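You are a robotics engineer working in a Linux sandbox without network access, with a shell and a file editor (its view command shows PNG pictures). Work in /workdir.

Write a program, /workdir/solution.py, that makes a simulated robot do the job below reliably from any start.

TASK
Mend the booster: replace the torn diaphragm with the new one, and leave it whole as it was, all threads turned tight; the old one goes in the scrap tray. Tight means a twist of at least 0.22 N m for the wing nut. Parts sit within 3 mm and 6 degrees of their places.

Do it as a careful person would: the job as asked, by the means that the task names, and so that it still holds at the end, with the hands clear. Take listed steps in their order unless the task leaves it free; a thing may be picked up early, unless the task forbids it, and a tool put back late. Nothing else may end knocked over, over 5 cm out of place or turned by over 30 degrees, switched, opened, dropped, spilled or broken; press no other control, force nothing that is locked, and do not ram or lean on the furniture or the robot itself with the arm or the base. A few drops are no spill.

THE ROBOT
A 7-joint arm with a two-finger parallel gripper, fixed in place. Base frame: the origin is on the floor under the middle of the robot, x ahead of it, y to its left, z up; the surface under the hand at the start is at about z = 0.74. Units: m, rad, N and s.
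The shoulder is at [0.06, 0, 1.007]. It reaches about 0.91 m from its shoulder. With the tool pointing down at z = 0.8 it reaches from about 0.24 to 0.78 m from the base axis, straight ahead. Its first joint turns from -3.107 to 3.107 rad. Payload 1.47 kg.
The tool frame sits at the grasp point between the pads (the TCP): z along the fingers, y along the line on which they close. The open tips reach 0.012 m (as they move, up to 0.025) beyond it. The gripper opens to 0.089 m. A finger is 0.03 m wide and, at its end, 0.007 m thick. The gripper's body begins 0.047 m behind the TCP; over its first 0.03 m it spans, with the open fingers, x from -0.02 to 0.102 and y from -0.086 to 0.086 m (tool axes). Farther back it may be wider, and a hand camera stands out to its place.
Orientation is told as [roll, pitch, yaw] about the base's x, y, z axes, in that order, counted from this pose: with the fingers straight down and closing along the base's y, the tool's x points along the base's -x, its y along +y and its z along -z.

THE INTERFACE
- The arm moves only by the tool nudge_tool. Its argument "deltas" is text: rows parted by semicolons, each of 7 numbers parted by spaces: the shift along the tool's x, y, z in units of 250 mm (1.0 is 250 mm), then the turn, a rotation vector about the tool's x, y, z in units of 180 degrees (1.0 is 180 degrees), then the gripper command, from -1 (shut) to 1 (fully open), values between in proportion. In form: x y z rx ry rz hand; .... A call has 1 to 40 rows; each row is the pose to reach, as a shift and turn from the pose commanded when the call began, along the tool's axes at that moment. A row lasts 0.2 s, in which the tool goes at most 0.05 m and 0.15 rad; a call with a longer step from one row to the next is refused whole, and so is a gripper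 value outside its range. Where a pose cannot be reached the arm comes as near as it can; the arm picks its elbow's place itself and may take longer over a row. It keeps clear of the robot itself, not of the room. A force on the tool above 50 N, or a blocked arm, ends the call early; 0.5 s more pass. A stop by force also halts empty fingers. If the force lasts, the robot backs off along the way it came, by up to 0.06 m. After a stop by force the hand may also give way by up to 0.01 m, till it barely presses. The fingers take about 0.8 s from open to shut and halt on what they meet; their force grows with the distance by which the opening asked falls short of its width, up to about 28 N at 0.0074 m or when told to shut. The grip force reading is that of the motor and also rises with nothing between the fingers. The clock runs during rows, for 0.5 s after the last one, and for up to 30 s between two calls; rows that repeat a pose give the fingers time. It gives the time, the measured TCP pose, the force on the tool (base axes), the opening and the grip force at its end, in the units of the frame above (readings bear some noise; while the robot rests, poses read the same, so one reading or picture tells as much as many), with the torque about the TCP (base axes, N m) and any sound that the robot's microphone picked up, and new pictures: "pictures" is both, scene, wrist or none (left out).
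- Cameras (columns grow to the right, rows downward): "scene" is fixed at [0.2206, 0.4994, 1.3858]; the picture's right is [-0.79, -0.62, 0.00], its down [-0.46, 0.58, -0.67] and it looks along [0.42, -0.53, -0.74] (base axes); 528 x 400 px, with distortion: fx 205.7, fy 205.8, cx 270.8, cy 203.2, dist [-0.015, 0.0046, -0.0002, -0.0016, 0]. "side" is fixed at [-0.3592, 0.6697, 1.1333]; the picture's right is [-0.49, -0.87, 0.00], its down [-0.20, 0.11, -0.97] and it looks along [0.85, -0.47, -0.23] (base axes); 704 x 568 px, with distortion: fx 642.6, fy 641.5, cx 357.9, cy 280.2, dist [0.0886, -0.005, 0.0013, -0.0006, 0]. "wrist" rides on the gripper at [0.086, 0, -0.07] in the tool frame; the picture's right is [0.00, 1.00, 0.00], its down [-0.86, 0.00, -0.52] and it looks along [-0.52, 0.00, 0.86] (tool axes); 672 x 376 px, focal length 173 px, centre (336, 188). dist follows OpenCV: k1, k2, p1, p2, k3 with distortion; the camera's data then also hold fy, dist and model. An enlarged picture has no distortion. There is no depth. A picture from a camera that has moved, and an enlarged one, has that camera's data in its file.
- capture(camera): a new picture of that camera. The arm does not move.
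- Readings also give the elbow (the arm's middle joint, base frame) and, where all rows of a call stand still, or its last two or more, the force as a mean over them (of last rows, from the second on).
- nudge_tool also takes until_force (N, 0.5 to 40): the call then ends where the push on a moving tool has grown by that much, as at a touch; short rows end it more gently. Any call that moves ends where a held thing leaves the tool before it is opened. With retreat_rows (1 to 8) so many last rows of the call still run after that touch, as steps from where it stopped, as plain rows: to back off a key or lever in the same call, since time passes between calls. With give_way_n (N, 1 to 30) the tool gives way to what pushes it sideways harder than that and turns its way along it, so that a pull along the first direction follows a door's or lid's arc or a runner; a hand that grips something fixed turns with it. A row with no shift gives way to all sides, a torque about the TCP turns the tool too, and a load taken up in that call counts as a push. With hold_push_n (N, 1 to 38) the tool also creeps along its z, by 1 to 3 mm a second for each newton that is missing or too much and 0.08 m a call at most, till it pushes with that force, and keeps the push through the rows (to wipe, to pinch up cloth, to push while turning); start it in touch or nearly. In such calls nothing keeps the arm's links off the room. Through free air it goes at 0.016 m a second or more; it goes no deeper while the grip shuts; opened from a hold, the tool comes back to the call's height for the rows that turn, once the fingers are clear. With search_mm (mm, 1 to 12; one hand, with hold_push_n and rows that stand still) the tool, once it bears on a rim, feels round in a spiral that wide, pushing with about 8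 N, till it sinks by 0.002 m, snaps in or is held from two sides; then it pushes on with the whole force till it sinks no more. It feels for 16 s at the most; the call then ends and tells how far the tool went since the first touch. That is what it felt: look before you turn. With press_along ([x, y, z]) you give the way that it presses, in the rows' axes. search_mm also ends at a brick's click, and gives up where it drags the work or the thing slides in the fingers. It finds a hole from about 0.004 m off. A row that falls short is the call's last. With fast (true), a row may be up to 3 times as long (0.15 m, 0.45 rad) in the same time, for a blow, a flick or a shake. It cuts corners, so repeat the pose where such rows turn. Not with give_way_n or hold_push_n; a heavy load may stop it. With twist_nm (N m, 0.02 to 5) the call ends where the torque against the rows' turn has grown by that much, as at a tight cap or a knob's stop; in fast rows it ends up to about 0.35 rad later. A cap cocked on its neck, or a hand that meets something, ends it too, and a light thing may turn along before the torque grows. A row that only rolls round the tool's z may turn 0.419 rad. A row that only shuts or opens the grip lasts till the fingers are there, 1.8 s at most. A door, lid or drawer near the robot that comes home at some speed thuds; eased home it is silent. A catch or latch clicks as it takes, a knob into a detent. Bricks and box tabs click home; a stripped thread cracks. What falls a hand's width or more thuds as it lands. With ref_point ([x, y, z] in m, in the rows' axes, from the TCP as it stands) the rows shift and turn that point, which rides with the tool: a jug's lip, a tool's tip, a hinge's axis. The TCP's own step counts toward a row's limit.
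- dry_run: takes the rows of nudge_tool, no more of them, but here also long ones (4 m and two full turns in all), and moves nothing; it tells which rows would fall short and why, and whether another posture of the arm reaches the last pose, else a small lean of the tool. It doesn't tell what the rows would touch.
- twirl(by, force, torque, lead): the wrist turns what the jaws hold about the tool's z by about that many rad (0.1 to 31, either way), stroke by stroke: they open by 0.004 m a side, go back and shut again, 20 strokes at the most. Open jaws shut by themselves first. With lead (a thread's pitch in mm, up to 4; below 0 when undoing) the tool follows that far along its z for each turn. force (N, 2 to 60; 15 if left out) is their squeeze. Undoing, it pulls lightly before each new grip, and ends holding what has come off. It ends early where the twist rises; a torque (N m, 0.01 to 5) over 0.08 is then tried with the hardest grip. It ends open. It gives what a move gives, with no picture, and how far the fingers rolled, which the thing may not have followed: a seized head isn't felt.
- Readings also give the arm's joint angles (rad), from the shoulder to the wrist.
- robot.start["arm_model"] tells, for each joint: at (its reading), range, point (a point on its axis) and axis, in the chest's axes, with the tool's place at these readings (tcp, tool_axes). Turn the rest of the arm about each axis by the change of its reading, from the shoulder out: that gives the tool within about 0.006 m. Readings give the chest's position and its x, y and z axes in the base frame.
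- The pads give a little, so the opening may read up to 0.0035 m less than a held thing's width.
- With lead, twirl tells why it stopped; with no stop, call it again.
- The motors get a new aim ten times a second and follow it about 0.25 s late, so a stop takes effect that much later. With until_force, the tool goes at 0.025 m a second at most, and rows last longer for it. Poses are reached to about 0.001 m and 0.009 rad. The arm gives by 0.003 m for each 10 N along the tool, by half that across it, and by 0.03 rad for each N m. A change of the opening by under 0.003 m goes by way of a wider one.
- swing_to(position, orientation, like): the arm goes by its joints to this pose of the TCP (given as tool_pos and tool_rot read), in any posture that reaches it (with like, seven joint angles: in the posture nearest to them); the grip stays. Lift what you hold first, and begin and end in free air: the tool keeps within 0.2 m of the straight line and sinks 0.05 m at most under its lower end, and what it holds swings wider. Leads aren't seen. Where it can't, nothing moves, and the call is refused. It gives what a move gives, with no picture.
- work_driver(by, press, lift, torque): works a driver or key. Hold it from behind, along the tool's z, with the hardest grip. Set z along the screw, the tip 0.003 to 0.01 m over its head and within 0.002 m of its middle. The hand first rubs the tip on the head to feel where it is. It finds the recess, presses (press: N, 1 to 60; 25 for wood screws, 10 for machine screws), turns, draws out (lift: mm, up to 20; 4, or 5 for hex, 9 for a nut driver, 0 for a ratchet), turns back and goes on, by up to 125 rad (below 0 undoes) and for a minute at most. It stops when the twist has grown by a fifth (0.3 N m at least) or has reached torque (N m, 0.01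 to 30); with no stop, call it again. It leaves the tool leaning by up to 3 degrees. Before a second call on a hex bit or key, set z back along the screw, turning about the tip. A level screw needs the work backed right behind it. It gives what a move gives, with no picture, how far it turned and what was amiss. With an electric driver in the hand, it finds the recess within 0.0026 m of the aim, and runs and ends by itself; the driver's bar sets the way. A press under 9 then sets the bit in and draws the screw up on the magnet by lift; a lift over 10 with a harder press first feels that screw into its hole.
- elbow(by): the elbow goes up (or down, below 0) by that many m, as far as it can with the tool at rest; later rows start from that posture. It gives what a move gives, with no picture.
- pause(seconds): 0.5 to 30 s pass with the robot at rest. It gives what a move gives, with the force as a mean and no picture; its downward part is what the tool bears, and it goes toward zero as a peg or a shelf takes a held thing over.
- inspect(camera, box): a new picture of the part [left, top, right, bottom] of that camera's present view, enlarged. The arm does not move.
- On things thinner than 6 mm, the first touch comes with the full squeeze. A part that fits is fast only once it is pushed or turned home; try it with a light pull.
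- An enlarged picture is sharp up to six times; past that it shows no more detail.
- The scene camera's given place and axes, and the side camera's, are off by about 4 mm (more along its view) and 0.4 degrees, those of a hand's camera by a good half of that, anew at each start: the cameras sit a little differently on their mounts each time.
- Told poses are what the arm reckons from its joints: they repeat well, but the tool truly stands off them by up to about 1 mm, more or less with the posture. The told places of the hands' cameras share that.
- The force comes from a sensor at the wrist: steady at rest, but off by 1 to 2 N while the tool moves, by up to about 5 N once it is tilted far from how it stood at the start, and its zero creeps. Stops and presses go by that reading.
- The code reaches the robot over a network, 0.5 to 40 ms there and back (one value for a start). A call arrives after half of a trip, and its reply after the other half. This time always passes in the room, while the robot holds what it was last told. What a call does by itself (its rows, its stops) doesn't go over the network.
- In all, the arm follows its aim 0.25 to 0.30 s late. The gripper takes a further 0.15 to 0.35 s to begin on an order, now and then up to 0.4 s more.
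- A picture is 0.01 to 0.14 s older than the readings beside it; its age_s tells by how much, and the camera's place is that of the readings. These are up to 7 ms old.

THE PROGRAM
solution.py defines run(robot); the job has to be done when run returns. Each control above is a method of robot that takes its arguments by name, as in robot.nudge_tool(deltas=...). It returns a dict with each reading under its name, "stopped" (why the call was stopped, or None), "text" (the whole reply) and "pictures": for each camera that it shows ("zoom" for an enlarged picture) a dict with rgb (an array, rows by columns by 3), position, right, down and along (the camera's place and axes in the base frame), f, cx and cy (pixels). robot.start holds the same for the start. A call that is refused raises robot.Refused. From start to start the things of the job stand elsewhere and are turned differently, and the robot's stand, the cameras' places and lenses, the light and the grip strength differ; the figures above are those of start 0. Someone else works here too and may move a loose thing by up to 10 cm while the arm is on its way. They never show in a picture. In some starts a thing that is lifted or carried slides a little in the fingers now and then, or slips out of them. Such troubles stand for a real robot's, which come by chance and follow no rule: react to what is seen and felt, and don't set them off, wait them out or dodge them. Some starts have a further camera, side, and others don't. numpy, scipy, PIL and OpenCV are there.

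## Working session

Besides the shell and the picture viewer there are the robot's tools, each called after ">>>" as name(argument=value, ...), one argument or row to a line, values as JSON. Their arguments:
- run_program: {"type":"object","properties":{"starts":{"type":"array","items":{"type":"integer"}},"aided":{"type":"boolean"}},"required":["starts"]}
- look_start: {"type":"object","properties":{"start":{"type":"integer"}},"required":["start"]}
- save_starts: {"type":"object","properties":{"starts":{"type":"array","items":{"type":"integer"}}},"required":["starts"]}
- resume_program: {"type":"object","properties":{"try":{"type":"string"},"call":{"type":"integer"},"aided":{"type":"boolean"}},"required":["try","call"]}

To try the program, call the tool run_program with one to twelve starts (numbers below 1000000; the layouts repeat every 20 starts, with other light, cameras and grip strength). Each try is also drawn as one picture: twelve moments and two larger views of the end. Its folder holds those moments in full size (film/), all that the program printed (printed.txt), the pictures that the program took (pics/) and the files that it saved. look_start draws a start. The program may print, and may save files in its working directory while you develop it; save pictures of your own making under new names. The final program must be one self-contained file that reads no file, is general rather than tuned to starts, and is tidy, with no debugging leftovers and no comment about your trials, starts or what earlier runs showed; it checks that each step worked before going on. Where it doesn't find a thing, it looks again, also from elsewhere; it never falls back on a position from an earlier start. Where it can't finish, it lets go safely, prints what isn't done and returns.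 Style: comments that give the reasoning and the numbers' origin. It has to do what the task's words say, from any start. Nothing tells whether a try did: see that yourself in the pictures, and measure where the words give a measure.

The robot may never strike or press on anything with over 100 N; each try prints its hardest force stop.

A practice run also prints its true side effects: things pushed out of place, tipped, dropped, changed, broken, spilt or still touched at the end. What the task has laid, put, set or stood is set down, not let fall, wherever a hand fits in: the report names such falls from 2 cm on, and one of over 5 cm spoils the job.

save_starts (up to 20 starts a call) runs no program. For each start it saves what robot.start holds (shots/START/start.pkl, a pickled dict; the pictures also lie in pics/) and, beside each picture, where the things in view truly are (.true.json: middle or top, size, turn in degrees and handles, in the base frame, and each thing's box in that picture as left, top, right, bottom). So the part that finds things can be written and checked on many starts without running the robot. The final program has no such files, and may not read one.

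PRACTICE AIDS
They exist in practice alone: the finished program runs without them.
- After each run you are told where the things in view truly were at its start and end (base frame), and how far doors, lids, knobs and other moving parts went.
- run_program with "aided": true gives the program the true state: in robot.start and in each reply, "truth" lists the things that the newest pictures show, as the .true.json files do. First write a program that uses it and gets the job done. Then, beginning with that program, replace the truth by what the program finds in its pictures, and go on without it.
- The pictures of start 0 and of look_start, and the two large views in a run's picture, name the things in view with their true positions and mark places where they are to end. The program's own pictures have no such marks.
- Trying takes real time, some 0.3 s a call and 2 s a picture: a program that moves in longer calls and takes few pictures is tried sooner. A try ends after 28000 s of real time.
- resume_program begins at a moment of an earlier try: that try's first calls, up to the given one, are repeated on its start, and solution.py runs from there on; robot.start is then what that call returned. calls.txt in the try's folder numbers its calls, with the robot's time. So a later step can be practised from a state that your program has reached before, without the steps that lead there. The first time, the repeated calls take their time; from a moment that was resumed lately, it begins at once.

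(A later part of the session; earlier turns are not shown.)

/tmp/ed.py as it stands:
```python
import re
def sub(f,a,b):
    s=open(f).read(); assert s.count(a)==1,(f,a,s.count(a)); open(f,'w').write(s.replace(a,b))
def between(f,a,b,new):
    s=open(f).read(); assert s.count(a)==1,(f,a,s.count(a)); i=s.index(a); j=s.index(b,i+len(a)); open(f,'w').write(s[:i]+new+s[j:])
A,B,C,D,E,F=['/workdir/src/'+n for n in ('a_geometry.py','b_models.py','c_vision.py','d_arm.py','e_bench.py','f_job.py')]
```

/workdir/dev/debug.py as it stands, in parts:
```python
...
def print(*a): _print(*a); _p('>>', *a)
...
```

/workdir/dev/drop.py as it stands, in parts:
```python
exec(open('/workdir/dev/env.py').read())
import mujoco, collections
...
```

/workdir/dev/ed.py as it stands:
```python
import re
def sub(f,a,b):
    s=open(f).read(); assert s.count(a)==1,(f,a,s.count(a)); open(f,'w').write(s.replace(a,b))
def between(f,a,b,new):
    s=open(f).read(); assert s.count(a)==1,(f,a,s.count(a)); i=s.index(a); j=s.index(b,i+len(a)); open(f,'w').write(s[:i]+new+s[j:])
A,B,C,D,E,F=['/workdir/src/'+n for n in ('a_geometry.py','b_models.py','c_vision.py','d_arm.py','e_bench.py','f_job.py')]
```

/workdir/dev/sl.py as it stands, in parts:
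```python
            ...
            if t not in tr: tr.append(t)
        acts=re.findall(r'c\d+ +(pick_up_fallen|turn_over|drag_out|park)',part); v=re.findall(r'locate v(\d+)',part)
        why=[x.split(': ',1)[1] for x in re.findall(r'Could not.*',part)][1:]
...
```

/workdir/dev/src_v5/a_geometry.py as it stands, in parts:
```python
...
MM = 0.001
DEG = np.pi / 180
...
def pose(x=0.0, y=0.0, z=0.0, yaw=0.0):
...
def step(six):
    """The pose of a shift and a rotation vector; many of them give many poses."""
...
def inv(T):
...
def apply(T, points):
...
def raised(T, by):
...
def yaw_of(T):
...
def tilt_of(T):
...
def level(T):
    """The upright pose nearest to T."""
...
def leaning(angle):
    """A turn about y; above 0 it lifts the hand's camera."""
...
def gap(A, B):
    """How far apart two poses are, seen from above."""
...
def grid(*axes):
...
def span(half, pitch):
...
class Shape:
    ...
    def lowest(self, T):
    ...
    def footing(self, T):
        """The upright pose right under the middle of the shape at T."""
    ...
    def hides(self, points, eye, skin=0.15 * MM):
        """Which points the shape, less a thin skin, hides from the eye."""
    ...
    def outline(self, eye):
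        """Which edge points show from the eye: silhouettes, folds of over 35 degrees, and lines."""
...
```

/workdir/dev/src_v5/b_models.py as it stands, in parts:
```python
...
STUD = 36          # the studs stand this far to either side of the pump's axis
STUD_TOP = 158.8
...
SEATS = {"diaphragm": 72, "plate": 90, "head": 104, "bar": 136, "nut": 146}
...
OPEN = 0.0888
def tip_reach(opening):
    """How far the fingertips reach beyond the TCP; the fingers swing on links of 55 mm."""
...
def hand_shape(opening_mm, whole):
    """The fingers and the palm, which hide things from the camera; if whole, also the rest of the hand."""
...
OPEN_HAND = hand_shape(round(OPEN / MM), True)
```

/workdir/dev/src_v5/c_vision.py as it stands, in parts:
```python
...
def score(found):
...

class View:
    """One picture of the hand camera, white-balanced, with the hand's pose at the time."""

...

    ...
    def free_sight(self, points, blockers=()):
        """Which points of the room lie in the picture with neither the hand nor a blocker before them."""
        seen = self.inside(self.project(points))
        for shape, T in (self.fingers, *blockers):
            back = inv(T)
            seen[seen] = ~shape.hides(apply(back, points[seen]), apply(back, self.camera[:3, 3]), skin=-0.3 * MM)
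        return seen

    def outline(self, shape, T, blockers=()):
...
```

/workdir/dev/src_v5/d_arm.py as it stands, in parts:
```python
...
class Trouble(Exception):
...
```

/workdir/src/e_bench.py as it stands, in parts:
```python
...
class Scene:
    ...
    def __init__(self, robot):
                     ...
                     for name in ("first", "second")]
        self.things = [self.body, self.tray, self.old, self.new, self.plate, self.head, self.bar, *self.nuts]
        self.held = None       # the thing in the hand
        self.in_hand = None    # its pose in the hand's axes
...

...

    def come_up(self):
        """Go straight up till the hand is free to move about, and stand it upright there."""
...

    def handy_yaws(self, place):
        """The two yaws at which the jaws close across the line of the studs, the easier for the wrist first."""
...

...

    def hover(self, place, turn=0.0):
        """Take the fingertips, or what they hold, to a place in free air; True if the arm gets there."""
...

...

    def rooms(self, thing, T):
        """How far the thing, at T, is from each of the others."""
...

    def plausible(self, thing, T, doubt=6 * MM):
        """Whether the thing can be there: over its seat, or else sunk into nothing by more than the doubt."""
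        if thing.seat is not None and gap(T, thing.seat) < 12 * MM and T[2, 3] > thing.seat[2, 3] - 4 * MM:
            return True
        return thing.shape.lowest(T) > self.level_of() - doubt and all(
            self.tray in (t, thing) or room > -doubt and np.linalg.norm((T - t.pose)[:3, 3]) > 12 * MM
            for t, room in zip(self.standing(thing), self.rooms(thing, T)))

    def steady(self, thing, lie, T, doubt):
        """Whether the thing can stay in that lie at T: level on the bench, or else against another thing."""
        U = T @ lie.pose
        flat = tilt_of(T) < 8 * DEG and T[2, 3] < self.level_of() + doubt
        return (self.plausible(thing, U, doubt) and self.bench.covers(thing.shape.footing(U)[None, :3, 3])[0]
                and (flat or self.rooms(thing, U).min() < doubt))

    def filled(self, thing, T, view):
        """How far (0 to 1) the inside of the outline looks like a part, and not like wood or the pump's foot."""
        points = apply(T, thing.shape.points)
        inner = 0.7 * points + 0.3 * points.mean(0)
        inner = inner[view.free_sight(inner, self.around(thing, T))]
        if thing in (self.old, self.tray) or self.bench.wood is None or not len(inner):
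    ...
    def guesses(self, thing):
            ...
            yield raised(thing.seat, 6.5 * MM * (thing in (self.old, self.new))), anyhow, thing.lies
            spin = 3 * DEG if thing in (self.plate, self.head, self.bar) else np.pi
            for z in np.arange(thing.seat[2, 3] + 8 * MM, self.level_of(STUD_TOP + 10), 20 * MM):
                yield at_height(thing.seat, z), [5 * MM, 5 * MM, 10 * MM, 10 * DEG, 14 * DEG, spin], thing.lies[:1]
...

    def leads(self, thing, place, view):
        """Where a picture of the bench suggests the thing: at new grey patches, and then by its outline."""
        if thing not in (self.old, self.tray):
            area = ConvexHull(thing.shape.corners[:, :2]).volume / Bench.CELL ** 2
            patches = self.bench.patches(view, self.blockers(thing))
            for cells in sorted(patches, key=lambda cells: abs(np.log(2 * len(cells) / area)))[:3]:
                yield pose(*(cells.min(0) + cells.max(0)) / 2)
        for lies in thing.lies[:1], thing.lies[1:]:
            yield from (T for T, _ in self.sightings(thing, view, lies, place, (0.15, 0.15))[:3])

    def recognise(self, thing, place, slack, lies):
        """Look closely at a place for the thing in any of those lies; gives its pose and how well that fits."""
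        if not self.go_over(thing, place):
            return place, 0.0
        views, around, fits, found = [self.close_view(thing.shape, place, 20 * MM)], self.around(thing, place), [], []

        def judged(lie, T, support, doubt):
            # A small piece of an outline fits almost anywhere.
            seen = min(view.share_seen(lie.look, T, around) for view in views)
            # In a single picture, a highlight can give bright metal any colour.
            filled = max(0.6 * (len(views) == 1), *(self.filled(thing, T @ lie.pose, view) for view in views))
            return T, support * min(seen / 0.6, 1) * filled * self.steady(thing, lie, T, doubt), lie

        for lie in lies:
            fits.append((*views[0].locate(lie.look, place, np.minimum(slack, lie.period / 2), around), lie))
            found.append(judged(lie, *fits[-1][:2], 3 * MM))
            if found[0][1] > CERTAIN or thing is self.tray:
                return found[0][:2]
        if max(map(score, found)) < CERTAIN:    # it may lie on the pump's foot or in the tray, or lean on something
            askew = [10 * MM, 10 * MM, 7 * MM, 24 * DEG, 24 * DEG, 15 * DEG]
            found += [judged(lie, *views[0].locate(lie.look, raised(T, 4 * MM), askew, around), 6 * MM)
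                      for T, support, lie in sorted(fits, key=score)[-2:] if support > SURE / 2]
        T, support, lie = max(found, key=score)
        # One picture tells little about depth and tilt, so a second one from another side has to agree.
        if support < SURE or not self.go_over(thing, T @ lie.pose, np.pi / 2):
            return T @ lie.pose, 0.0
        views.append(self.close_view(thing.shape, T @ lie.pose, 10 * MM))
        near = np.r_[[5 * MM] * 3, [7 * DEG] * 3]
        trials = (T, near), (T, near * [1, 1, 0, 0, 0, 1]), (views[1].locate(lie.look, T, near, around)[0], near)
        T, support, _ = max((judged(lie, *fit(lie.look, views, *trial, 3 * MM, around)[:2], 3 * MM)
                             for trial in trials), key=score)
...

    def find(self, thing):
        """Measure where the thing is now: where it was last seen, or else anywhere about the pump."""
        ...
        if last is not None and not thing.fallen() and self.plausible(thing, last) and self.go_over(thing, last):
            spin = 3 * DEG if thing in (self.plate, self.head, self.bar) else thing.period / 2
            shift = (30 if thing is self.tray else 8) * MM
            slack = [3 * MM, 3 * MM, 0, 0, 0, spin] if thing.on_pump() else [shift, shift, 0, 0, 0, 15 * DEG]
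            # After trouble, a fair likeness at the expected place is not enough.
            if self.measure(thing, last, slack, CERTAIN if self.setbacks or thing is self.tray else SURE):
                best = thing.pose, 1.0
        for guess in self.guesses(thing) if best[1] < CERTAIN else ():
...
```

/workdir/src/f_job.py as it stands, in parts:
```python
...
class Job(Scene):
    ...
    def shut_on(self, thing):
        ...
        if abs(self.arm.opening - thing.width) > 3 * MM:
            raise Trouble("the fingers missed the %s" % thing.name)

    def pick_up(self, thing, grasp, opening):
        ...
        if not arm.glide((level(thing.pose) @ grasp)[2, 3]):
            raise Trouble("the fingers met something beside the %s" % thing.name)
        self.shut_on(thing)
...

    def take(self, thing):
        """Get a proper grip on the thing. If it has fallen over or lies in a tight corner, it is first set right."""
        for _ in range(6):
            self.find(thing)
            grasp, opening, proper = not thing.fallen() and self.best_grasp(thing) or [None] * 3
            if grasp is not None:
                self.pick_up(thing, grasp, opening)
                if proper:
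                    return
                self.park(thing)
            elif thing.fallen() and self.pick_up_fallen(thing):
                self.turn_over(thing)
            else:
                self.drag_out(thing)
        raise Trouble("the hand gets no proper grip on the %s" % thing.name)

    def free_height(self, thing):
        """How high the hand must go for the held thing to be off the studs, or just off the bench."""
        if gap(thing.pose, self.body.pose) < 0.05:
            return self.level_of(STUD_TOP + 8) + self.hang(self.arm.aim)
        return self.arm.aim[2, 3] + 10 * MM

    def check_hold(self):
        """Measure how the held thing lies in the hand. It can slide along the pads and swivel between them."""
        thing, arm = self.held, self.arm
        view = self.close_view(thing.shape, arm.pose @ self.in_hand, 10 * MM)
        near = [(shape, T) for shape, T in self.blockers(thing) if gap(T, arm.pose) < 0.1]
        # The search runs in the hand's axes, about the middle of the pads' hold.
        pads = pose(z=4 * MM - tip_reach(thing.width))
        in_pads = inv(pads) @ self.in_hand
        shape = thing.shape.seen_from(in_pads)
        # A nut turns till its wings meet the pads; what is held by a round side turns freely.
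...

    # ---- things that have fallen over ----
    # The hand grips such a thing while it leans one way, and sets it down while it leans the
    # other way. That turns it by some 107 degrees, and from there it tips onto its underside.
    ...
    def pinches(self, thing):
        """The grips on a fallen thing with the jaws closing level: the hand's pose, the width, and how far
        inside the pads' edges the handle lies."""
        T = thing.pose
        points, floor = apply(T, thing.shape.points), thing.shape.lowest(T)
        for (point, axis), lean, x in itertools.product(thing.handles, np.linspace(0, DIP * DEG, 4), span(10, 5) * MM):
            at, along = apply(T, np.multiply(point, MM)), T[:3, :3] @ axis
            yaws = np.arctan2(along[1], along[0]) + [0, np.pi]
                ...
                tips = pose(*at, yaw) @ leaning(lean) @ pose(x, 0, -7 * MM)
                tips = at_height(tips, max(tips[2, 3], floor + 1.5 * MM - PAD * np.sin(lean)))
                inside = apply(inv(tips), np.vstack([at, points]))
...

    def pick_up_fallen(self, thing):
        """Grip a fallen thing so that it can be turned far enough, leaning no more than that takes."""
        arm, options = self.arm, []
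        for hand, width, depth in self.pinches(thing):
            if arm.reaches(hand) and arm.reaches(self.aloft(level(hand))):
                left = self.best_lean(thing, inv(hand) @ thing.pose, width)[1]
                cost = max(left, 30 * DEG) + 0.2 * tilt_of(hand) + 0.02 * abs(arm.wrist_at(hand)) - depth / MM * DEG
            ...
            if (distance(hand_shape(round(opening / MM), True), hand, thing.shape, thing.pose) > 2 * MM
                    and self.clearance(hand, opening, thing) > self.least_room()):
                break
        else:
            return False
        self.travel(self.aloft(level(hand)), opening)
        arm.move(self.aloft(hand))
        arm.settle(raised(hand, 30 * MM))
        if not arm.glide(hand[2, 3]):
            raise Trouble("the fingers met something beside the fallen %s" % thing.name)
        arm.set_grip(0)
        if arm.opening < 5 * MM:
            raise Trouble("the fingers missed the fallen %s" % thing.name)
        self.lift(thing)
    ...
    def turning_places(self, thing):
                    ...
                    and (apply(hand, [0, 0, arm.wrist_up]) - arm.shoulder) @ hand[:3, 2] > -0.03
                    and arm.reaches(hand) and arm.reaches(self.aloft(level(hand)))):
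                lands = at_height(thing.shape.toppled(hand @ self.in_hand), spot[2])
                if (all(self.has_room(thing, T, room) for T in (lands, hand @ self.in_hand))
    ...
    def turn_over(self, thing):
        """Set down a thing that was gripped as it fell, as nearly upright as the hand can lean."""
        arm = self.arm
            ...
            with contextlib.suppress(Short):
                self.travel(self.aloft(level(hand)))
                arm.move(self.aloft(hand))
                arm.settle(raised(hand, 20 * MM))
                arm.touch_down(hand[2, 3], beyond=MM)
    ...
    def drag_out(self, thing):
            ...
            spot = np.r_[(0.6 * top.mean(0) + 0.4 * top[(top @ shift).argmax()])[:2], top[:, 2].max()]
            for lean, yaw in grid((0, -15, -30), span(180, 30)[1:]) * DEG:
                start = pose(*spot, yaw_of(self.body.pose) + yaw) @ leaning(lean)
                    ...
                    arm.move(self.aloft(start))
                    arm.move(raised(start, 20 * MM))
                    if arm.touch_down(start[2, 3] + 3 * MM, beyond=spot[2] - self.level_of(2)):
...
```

View /workdir/v/a.png

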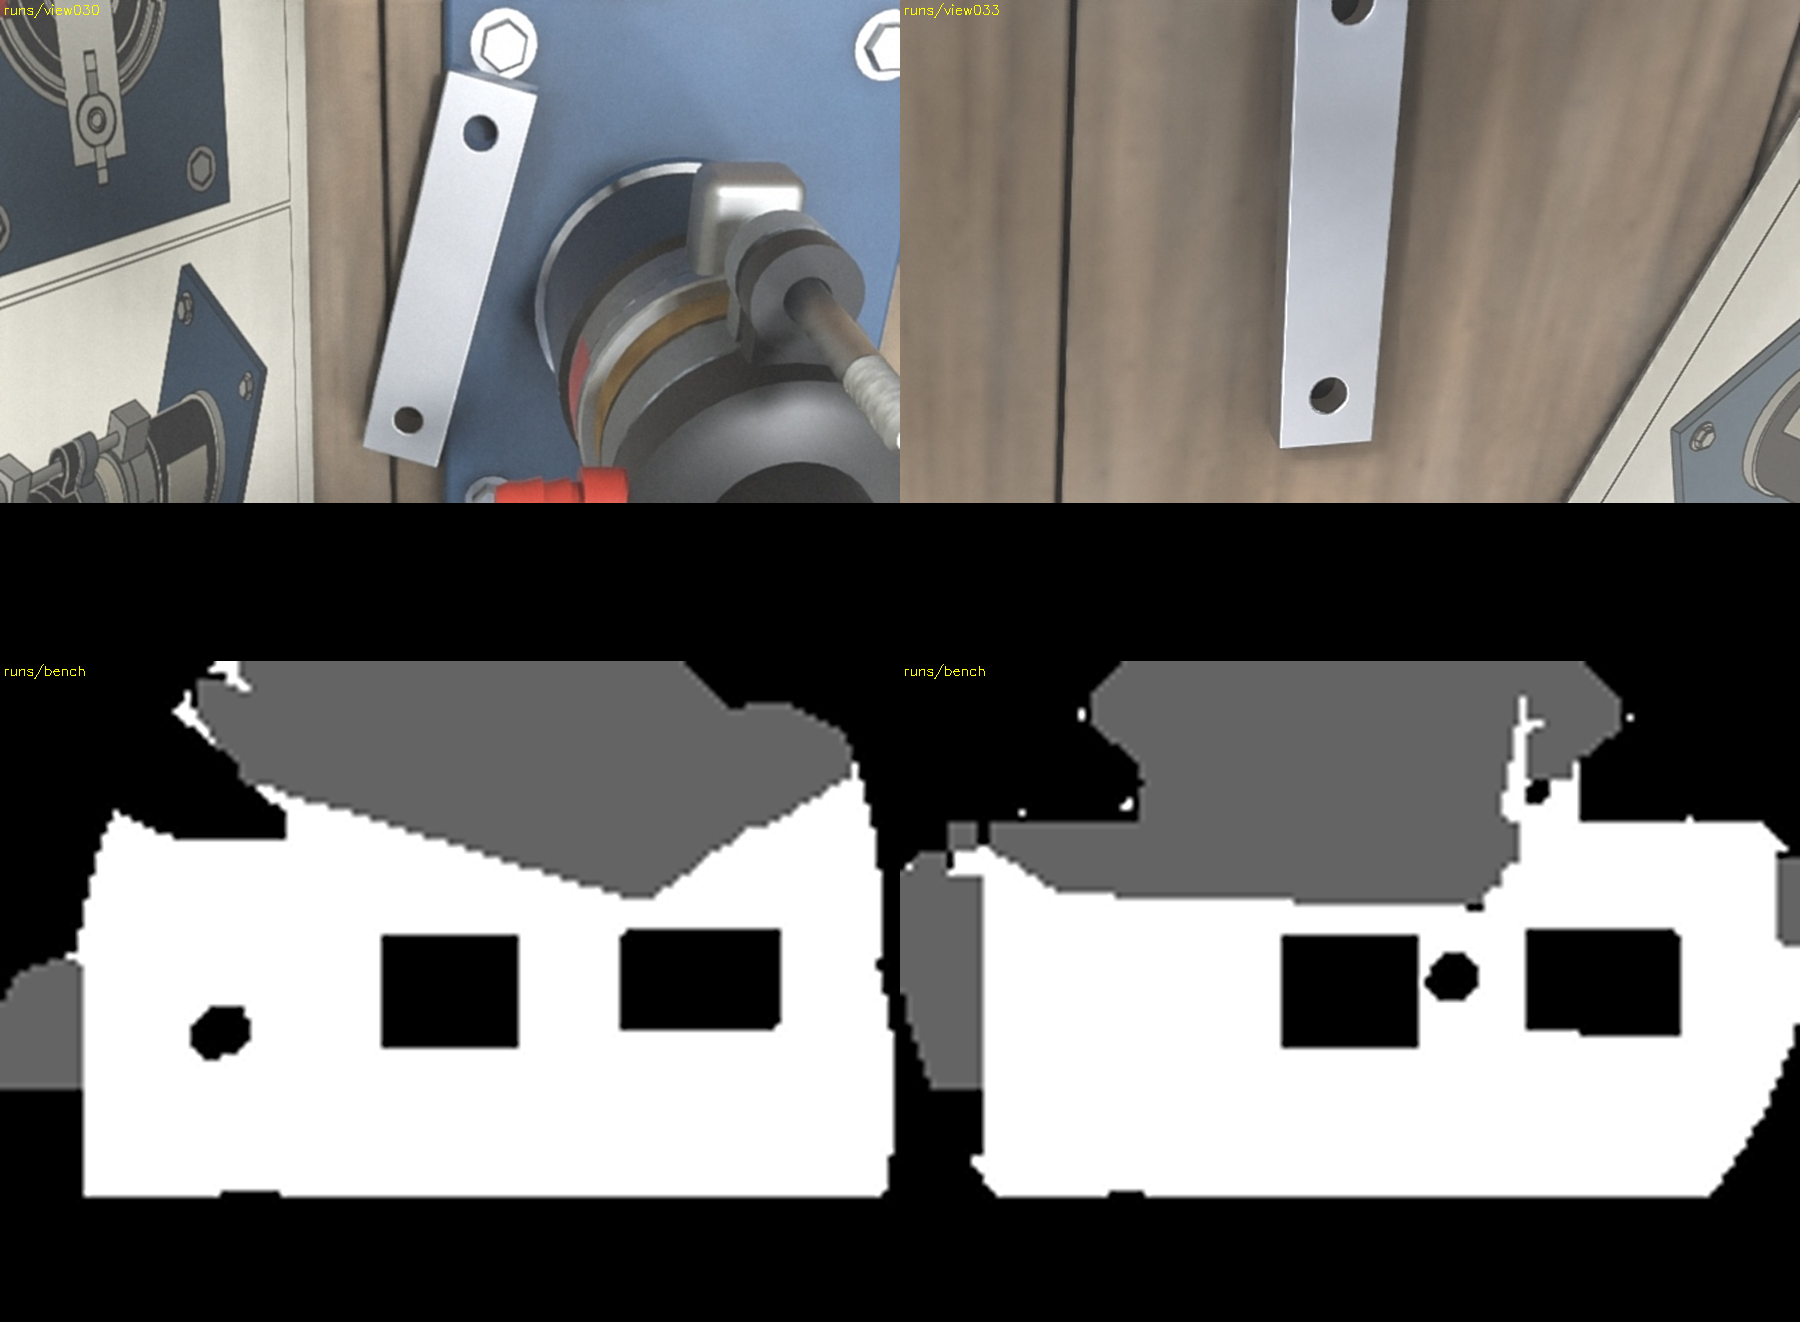

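```bash
cd /workdir && export OMP_NUM_THREADS=1 && cat > /tmp/e.py <<'E'
exec(open('/workdir/dev/ed.py').read())
# --- sight lines
sub(C,'''        seen = self.inside(self.project(points))
        for shape, T in (self.fingers, *blockers):
            back = inv(T)
            seen[seen] = ~shape.hides(apply(back, points[seen]), apply(back, self.camera[:3, 3]), skin=-0.3 * MM)
        return seen
''','''        seen = self.inside(self.project(points))
        seen[seen] = in_sight(points[seen], self.camera[:3, 3], (self.fingers, *blockers))
        return seen
''')
sub(C,'''class View:
''','''def in_sight(points, eye, blockers):
    """Which points no blocker, a shape with its pose, hides from the eye."""
    seen = np.ones(len(points), bool)
    for shape, T in blockers:
        back = inv(T)
        seen[seen] = ~shape.hides(apply(back, points[seen]), apply(back, eye), skin=-0.3 * MM)
    return seen


class View:
''')
between(E,'    def come_up(self):','    def handy_yaws','''    def upright_over(self, hand):
        """The upright pose in free air over this one, drawn in a little if it lies past the end of the arm's reach."""
        inward = np.r_[self.arm.shoulder[:2] - hand[:2, 3], 0]
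        poses = (self.aloft(pose(*share * inward) @ level(hand)) for share in np.arange(0, 0.2, 0.02))
        return next(filter(self.arm.reaches, poses), self.aloft(level(hand)))

    def lean_over(self, hand, opening=None):
        """Go over a leaning pose. The hand travels upright, which keeps its camera high."""
        self.travel(self.upright_over(hand), opening)
        self.arm.move(self.aloft(hand))

    def can_lean(self, hand):
        return all(map(self.arm.reaches, (hand, self.aloft(hand)))) and self.arm.reaches(self.upright_over(hand))

    def come_up(self):
        """Go straight up till the hand is free to move about, and stand it upright there."""
        self.arm.move(self.aloft(self.arm.aim))
        if tilt_of(self.arm.aim) > 10 * DEG:
            self.arm.move(self.upright_over(self.arm.aim))

''')
between(E,'    def hover(self, place, turn=0.0):','    def rooms(','''    def hover(self, place, yaws):
        """Take the fingertips, or what they hold, to a place in free air, at the first yaw that will do."""
        for yaw in yaws:
            hand = self.upright_over(pose(*place + [0, 0, self.hang(np.eye(4))], yaw))
            if self.arm.reaches(hand) and self.bench.side_room(apply(hand, OPEN_HAND.corners)) > 0:
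                with contextlib.suppress(Short):
                    self.travel(hand, None if self.held else OPEN)
                    return True
        return False

    def go_over(self, thing, T, yaws=None):
        """Take the hand to where its camera sees the thing large, and if it can, not hidden by the pump."""
        points = apply(T, thing.shape.points)
        place = np.r_[T[:2, 3], points[:, 2].max() + (0.15 if thing is self.tray else 0.04)]

        def hidden(yaw):
            camera = self.aloft(pose(*place, yaw)) @ self.mount
            return in_sight(points, camera[:3, 3], self.around(thing, T)).mean() < 0.7

        return self.hover(place, sorted(self.handy_yaws(place) if yaws is None else yaws, key=hidden))

    def lookouts(self, thing):
        """Places, each with a picture of the bench round it: the thing's last place, then by the pump."""
        spots = list(apply(self.body.pose, [(x, self.bench.ahead * 0.06, 0) for x in (0, -0.22, 0.22)]))
        for spot in spots if thing.pose is None else [thing.pose[:3, 3]] + spots:
            place = pose(*spot[:2], self.level_of(), yaw_of(self.body.pose))
            for turn in (0, np.pi / 2):
                if self.hover(raised(place, 0.18)[:3, 3], np.add(self.handy_yaws(spot), turn)):
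                    yield place, self.close_view(thing.shape, place, np.array([0.14, 0.14, 0]))

''')
between(E,'    def plausible(self, thing, T, doubt','    def filled(','''    def plausible(self, thing, T, doubt=6 * MM):
        """Whether the thing can be there: over its seat, or else sunk into nothing by more than the doubt."""
        if thing is self.tray or (thing.seat is not None and gap(T, thing.seat) < 12 * MM
                                  and T[2, 3] > thing.seat[2, 3] - 4 * MM):
            return True
        # The tray's shape is rough, and any other part can push a nut aside.
        others = self.standing(thing, self.tray, *self.nuts * (thing not in self.nuts))
        return thing.shape.lowest(T) > self.level_of() - doubt and all(
            distance(thing.shape, T, t.shape, t.pose) > -doubt and np.linalg.norm((T - t.pose)[:3, 3]) > 12 * MM
            for t in others)

    def likelihood(self, thing, lie, T):
        """How likely (0 to 1) the thing is to rest in that lie at T: on the pump, level, or against another thing."""
        U = T @ lie.pose
        if not (self.plausible(thing, U) and self.bench.covers(thing.shape.footing(U)[None, :3, 3])[0]):
            return 0.0
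        propped = tilt_of(T) < 8 * DEG and T[2, 3] < self.level_of(3) or self.rooms(thing, U).min() < 8 * MM
        return 1.0 if U[2, 3] > self.level_of(50) or propped and self.plausible(thing, U, 3 * MM) else 0.65

''')
between(E,'    def leads(self, thing, place, view):','    def find(self','''    def leads(self, thing, place, view):
        """Where a picture of the bench suggests the thing: at new grey patches, and then by its outline."""
        if thing not in (self.old, self.tray):
            area = ConvexHull(thing.shape.corners[:, :2]).volume / Bench.CELL ** 2
            patches = self.bench.patches(view, self.blockers(thing))
            for cells in sorted(patches, key=lambda cells: abs(np.log(2 * len(cells) / area)))[:3]:
                yield pose(*(cells.min(0) + cells.max(0)) / 2)
        if thing in self.holed and self.setbacks:
            # It may hang by one hole on a stud, swung round and tipped till it jams.
            heights = np.arange(SEATS["plate"], STUD_TOP, 4) * MM
            pivots = step(grid((-STUD * MM, STUD * MM), [0], heights, [0], [0], np.arange(0, 360, 4) * DEG))
            arms = [leaning(12 * DEG) @ pose(STUD * MM, yaw=yaw) for yaw in np.arange(0, thing.period, np.pi)]
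            for T in view.candidates(thing.look, np.concatenate([self.body.pose @ pivots @ U for U in arms]), 3 * MM, 2):
                T, support = view.locate(thing.look, T, [3 * MM] * 3 + [8 * DEG] * 3, self.around(thing, T))
                if support > SURE and self.plausible(thing, T):
                    yield T
        for lies in thing.lies[:1], thing.lies[1:]:
            yield from (T for T, _ in self.sightings(thing, view, lies, place, (0.15, 0.15))[:3])

    def recognise(self, thing, place, slack, lies):
        """Look closely at a place for the thing in any of those lies; gives its pose and how well that fits."""
        if not self.go_over(thing, place):
            return place, 0.0
        views, around, fits = [self.close_view(thing.shape, place, 20 * MM)], self.around(thing, place), []

        def judged(T, support, lie):
            # A small piece of an outline fits almost anywhere.
            seen = min(view.share_seen(lie.look, T, around) for view in views)
            # In a single picture, a highlight can give bright metal any colour.
            filled = max(0.6 * (len(views) == 1), *(self.filled(thing, T @ lie.pose, view) for view in views))
            return T, support * min(seen / 0.6, 1) * filled * self.likelihood(thing, lie, T), lie

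        for lie in lies:
            T = place
            for _ in range(2):    # the turn of a round thing shows only once its middle is known
                T, support = views[0].locate(lie.look, T, np.minimum(slack, lie.period / 2), around)
            fits.append((T, support, lie))
            if thing is self.tray or lie is lies[0] and score(judged(*fits[0])) > CERTAIN:
                return judged(*fits[0])[:2]
        if max(score(judged(*found)) for found in fits) < CERTAIN:
            # It may lie on the pump's foot or in the tray, or lean on something.
            askew = [10 * MM, 10 * MM, 7 * MM, 24 * DEG, 24 * DEG, 15 * DEG]
            fits += [(*views[0].locate(lie.look, raised(T, 4 * MM), askew, around), lie)
                     for T, support, lie in sorted(fits, key=score)[-2:] if support > SURE / 2]
        fits = sorted((judged(*found) for found in fits), key=score, reverse=True)[:3]
        T, support, lie = fits[0]
        # One picture tells little about depth and tilt, so a second one from another side has to agree.
        yaws = yaw_of(self.arm.aim) + np.array([90, -90, 135, -135, 180]) * DEG
        if support < SURE or not self.go_over(thing, T @ lie.pose, yaws):
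            return T @ lie.pose, 0.0
        views.append(self.close_view(thing.shape, T @ lie.pose, 10 * MM))
        near, found = np.r_[[5 * MM] * 3, [7 * DEG] * 3], []
        for T, _, lie in fits:
            for trial in (T, near), (T, near * [1, 1, 0, 0, 0, 1]), (views[1].locate(lie.look, T, near, around)[0], near):
                found.append(judged(*fit(lie.look, views, *trial, 3 * MM, around)[:2], lie))
        T, support, lie = max(found, key=score)
        return T @ lie.pose, support

''')
sub(E,'''            spin = 3 * DEG if thing in (self.plate, self.head, self.bar) else np.pi
''','''            spin = 3 * DEG if thing in self.holed else np.pi
''')
sub(E,'''            spin = 3 * DEG if thing in (self.plate, self.head, self.bar) else thing.period / 2
            shift = (30 if thing is self.tray else 8) * MM
            slack = [3 * MM, 3 * MM, 0, 0, 0, spin] if thing.on_pump() else [shift, shift, 0, 0, 0, 15 * DEG]
            # After trouble, a fair likeness at the expected place is not enough.
            if self.measure(thing, last, slack, CERTAIN if self.setbacks or thing is self.tray else SURE):
''','''            shift = (3 if thing.on_pump() else 30 if thing is self.tray else 8) * MM
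            spin = 3 * DEG if thing.on_pump() and thing in self.holed else thing.period / 2
            # After trouble, a fair likeness at the expected place is not enough.
            least = CERTAIN if self.setbacks or thing is self.tray else SURE
            if self.measure(thing, last, [shift, shift, 0, 0, 0, spin], least):
''')
sub(E,'''        self.things = [self.body, self.tray, self.old, self.new, self.plate, self.head, self.bar, *self.nuts]
''','''        self.holed = [self.plate, self.head, self.bar]    # these go onto both studs
        self.things = [self.body, self.tray, self.old, self.new, *self.holed, *self.nuts]
''')
# --- job
between(F,'    def take(self, thing):','    def check_hold','''    def take(self, thing):
        """Get a proper grip on the thing. If it has fallen over or lies in a tight corner, it is first set right."""
        for _ in range(6):
            self.find(thing)
            if self.setbacks:
                self.check_neighbours(thing)
            grasp, opening, proper = not thing.fallen() and self.best_grasp(thing) or [None] * 3
            if grasp is not None:
                self.pick_up(thing, grasp, opening)
                if proper:
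                    return
                self.park(thing)
            elif self.pinch(thing):
                self.turn_over(thing)
            else:
                self.drag_out(thing)
        raise Trouble("the hand gets no proper grip on the %s" % thing.name)

    def check_neighbours(self, thing):
        """Measure the loose parts beside a thing anew; it may have pushed them as it fell."""
        for t in self.standing(thing, self.body, self.tray):
            if not (t.on_pump() or t.fallen()) and distance(thing.shape, thing.pose, t.shape, t.pose) < 30 * MM:
                self.measure(t, t.pose, [15 * MM, 15 * MM, 0, 0, 0, t.period / 2], AGREED)

    def free_height(self, thing):
        """How high the hand must go for the held thing to be off the studs, or just off the bench."""
        if gap(thing.pose, self.body.pose) < 0.08 and thing.pose[2, 3] > self.level_of(50):
            return self.level_of(STUD_TOP + 8) + self.hang(self.arm.aim)
        return self.arm.aim[2, 3] + 10 * MM

''')
sub(F,'''    # ---- things that have fallen over ----
''','''    # ---- things that have fallen over, or that an upright hand cannot get at ----
''')
sub(F,'''        """The grips on a fallen thing with the jaws closing level: the hand's pose, the width, and how far
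        inside the pads' edges the handle lies."""
        T = thing.pose
        points, floor = apply(T, thing.shape.points), thing.shape.lowest(T)
        for (point, axis), lean, x in itertools.product(thing.handles, np.linspace(0, DIP * DEG, 4), span(10, 5) * MM):
''','''        """The grips on a thing with the jaws closing level: the hand's pose, the width, and how far
        inside the pads' edges the handle lies."""
        T = thing.pose
        points, floor = apply(T, thing.shape.points), thing.shape.lowest(T)
        for (point, axis), lean, x in itertools.product(thing.handles, span(DIP, DIP / 3) * DEG, span(10, 5) * MM):
''')
sub(F,"floor + 1.5 * MM - PAD * np.sin(lean)))","floor + 1.5 * MM + PAD * abs(np.sin(lean))))")
sub(F,'''    def pick_up_fallen(self, thing):
        """Grip a fallen thing so that it can be turned far enough, leaning no more than that takes."""
        arm, options = self.arm, []
        for hand, width, depth in self.pinches(thing):
            if arm.reaches(hand) and arm.reaches(self.aloft(level(hand))):
''','''    def pinch(self, thing):
        """Grip the thing so that it can be set upright, leaning no more than that takes; False if there is no way."""
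        arm, options = self.arm, []
        for hand, width, depth in self.pinches(thing):
            if arm.reaches(hand):
''')
sub(F,'''                    and self.clearance(hand, opening, thing) > self.least_room()):
                break
        else:
            return False
        self.travel(self.aloft(level(hand)), opening)
        arm.move(self.aloft(hand))
''','''                    and self.clearance(hand, opening, thing) > self.least_room() and self.can_lean(hand)):
                break
        else:
            return False
        self.lean_over(hand, opening)
''')
sub(F,'"the fingers met something beside the fallen %s"','"the fingers met something beside the %s"')
sub(F,'"the fingers missed the fallen %s"','"the fingers missed the %s"')
sub(F,'''                    and arm.reaches(hand) and arm.reaches(self.aloft(level(hand)))):
                lands''','''                    and self.can_lean(hand)):
                lands''')
sub(F,'''        """Set down a thing that was gripped as it fell, as nearly upright as the hand can lean."""''','''        """Set down a pinched thing, as nearly upright as the hand can lean."""''')
sub(F,'''                self.travel(self.aloft(level(hand)))
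                arm.move(self.aloft(hand))
''','''                self.lean_over(hand)
''')
between(F,'            for lean, yaw in grid((0, -15, -30)','                    arm.move(raised(start, 20 * MM))','''            for lean, yaw in grid((0, -15, 15, -30, 30), span(180, 30)[1:]) * DEG:
                start = pose(*spot, yaw_of(self.body.pose) + yaw) @ leaning(lean)
                start = start @ pose(-PAD * np.sign(lean), 0, tip_reach(0))    # leaning, they touch with a corner
                if all(self.can_lean(T) and self.clearance(T, 0, thing) > 3 * MM
                       for T in (pose(*share * shift) @ start for share in (0, 0.5, 1))):
                    self.lean_over(start, 0.0)
''')
f='/workdir/dev/debug.py'
sub(f,'pick_up_fallen','pinch')
f='/workdir/dev/sl.py'
s=open(f).read().replace('pick_up_fallen','pinch'); open(f,'w').write(s)
E
python3 /tmp/e.py && python3 - <<'E'
exec(open('/workdir/dev/env.py').read())
# which pad corner is lowest?
for lean in (-0.5,0.5):
    T=leaning(lean)@pose(-PAD*np.sign(lean),0,tip_reach(0))
    c=apply(T,hand_shape(0,False).corners); print(lean,c[c[:,2].argmin()]*1e3)
print(span(DIP,DIP/3))
E
awk 'length>120{print FILENAME": "FNR}' src/*.py
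```

```text
-0.5 [-0.  0.  0.]
0.5 [0. 0. 0.]
[ 38.      25.3333  12.6667  -0.     -12.6667 -25.3333 -38.    ]
src/e_bench.py: 404
src/e_bench.py: 445
```

```bash
cd /workdir && ls && wc -l src/*.py && cat dev/build.sh
```

```text
dev
pics
runs
shots
solution.py
src
start0
v
   221 src/a_geometry.py
   100 src/b_models.py
   233 src/c_vision.py
   161 src/d_arm.py
   570 src/e_bench.py
   600 src/f_job.py
  1885 total
#!/bin/bash
# build.sh [final]
cd /workdir
python3 - "$@" <<'PY'
import glob,sys
s='\n\n\n'.join(open(f).read().strip('\n') for f in sorted(glob.glob('src/*.py')))+'\n'
if 'final' not in sys.argv: s+=open('dev/debug.py').read()
for a in sys.argv[1:]:
    if a.endswith('.py'): s+=open(a).read()
open('solution.py','w').write(s); compile(s,'solution.py','exec'); print(len(s.split('\n')),'lines')
PY
```

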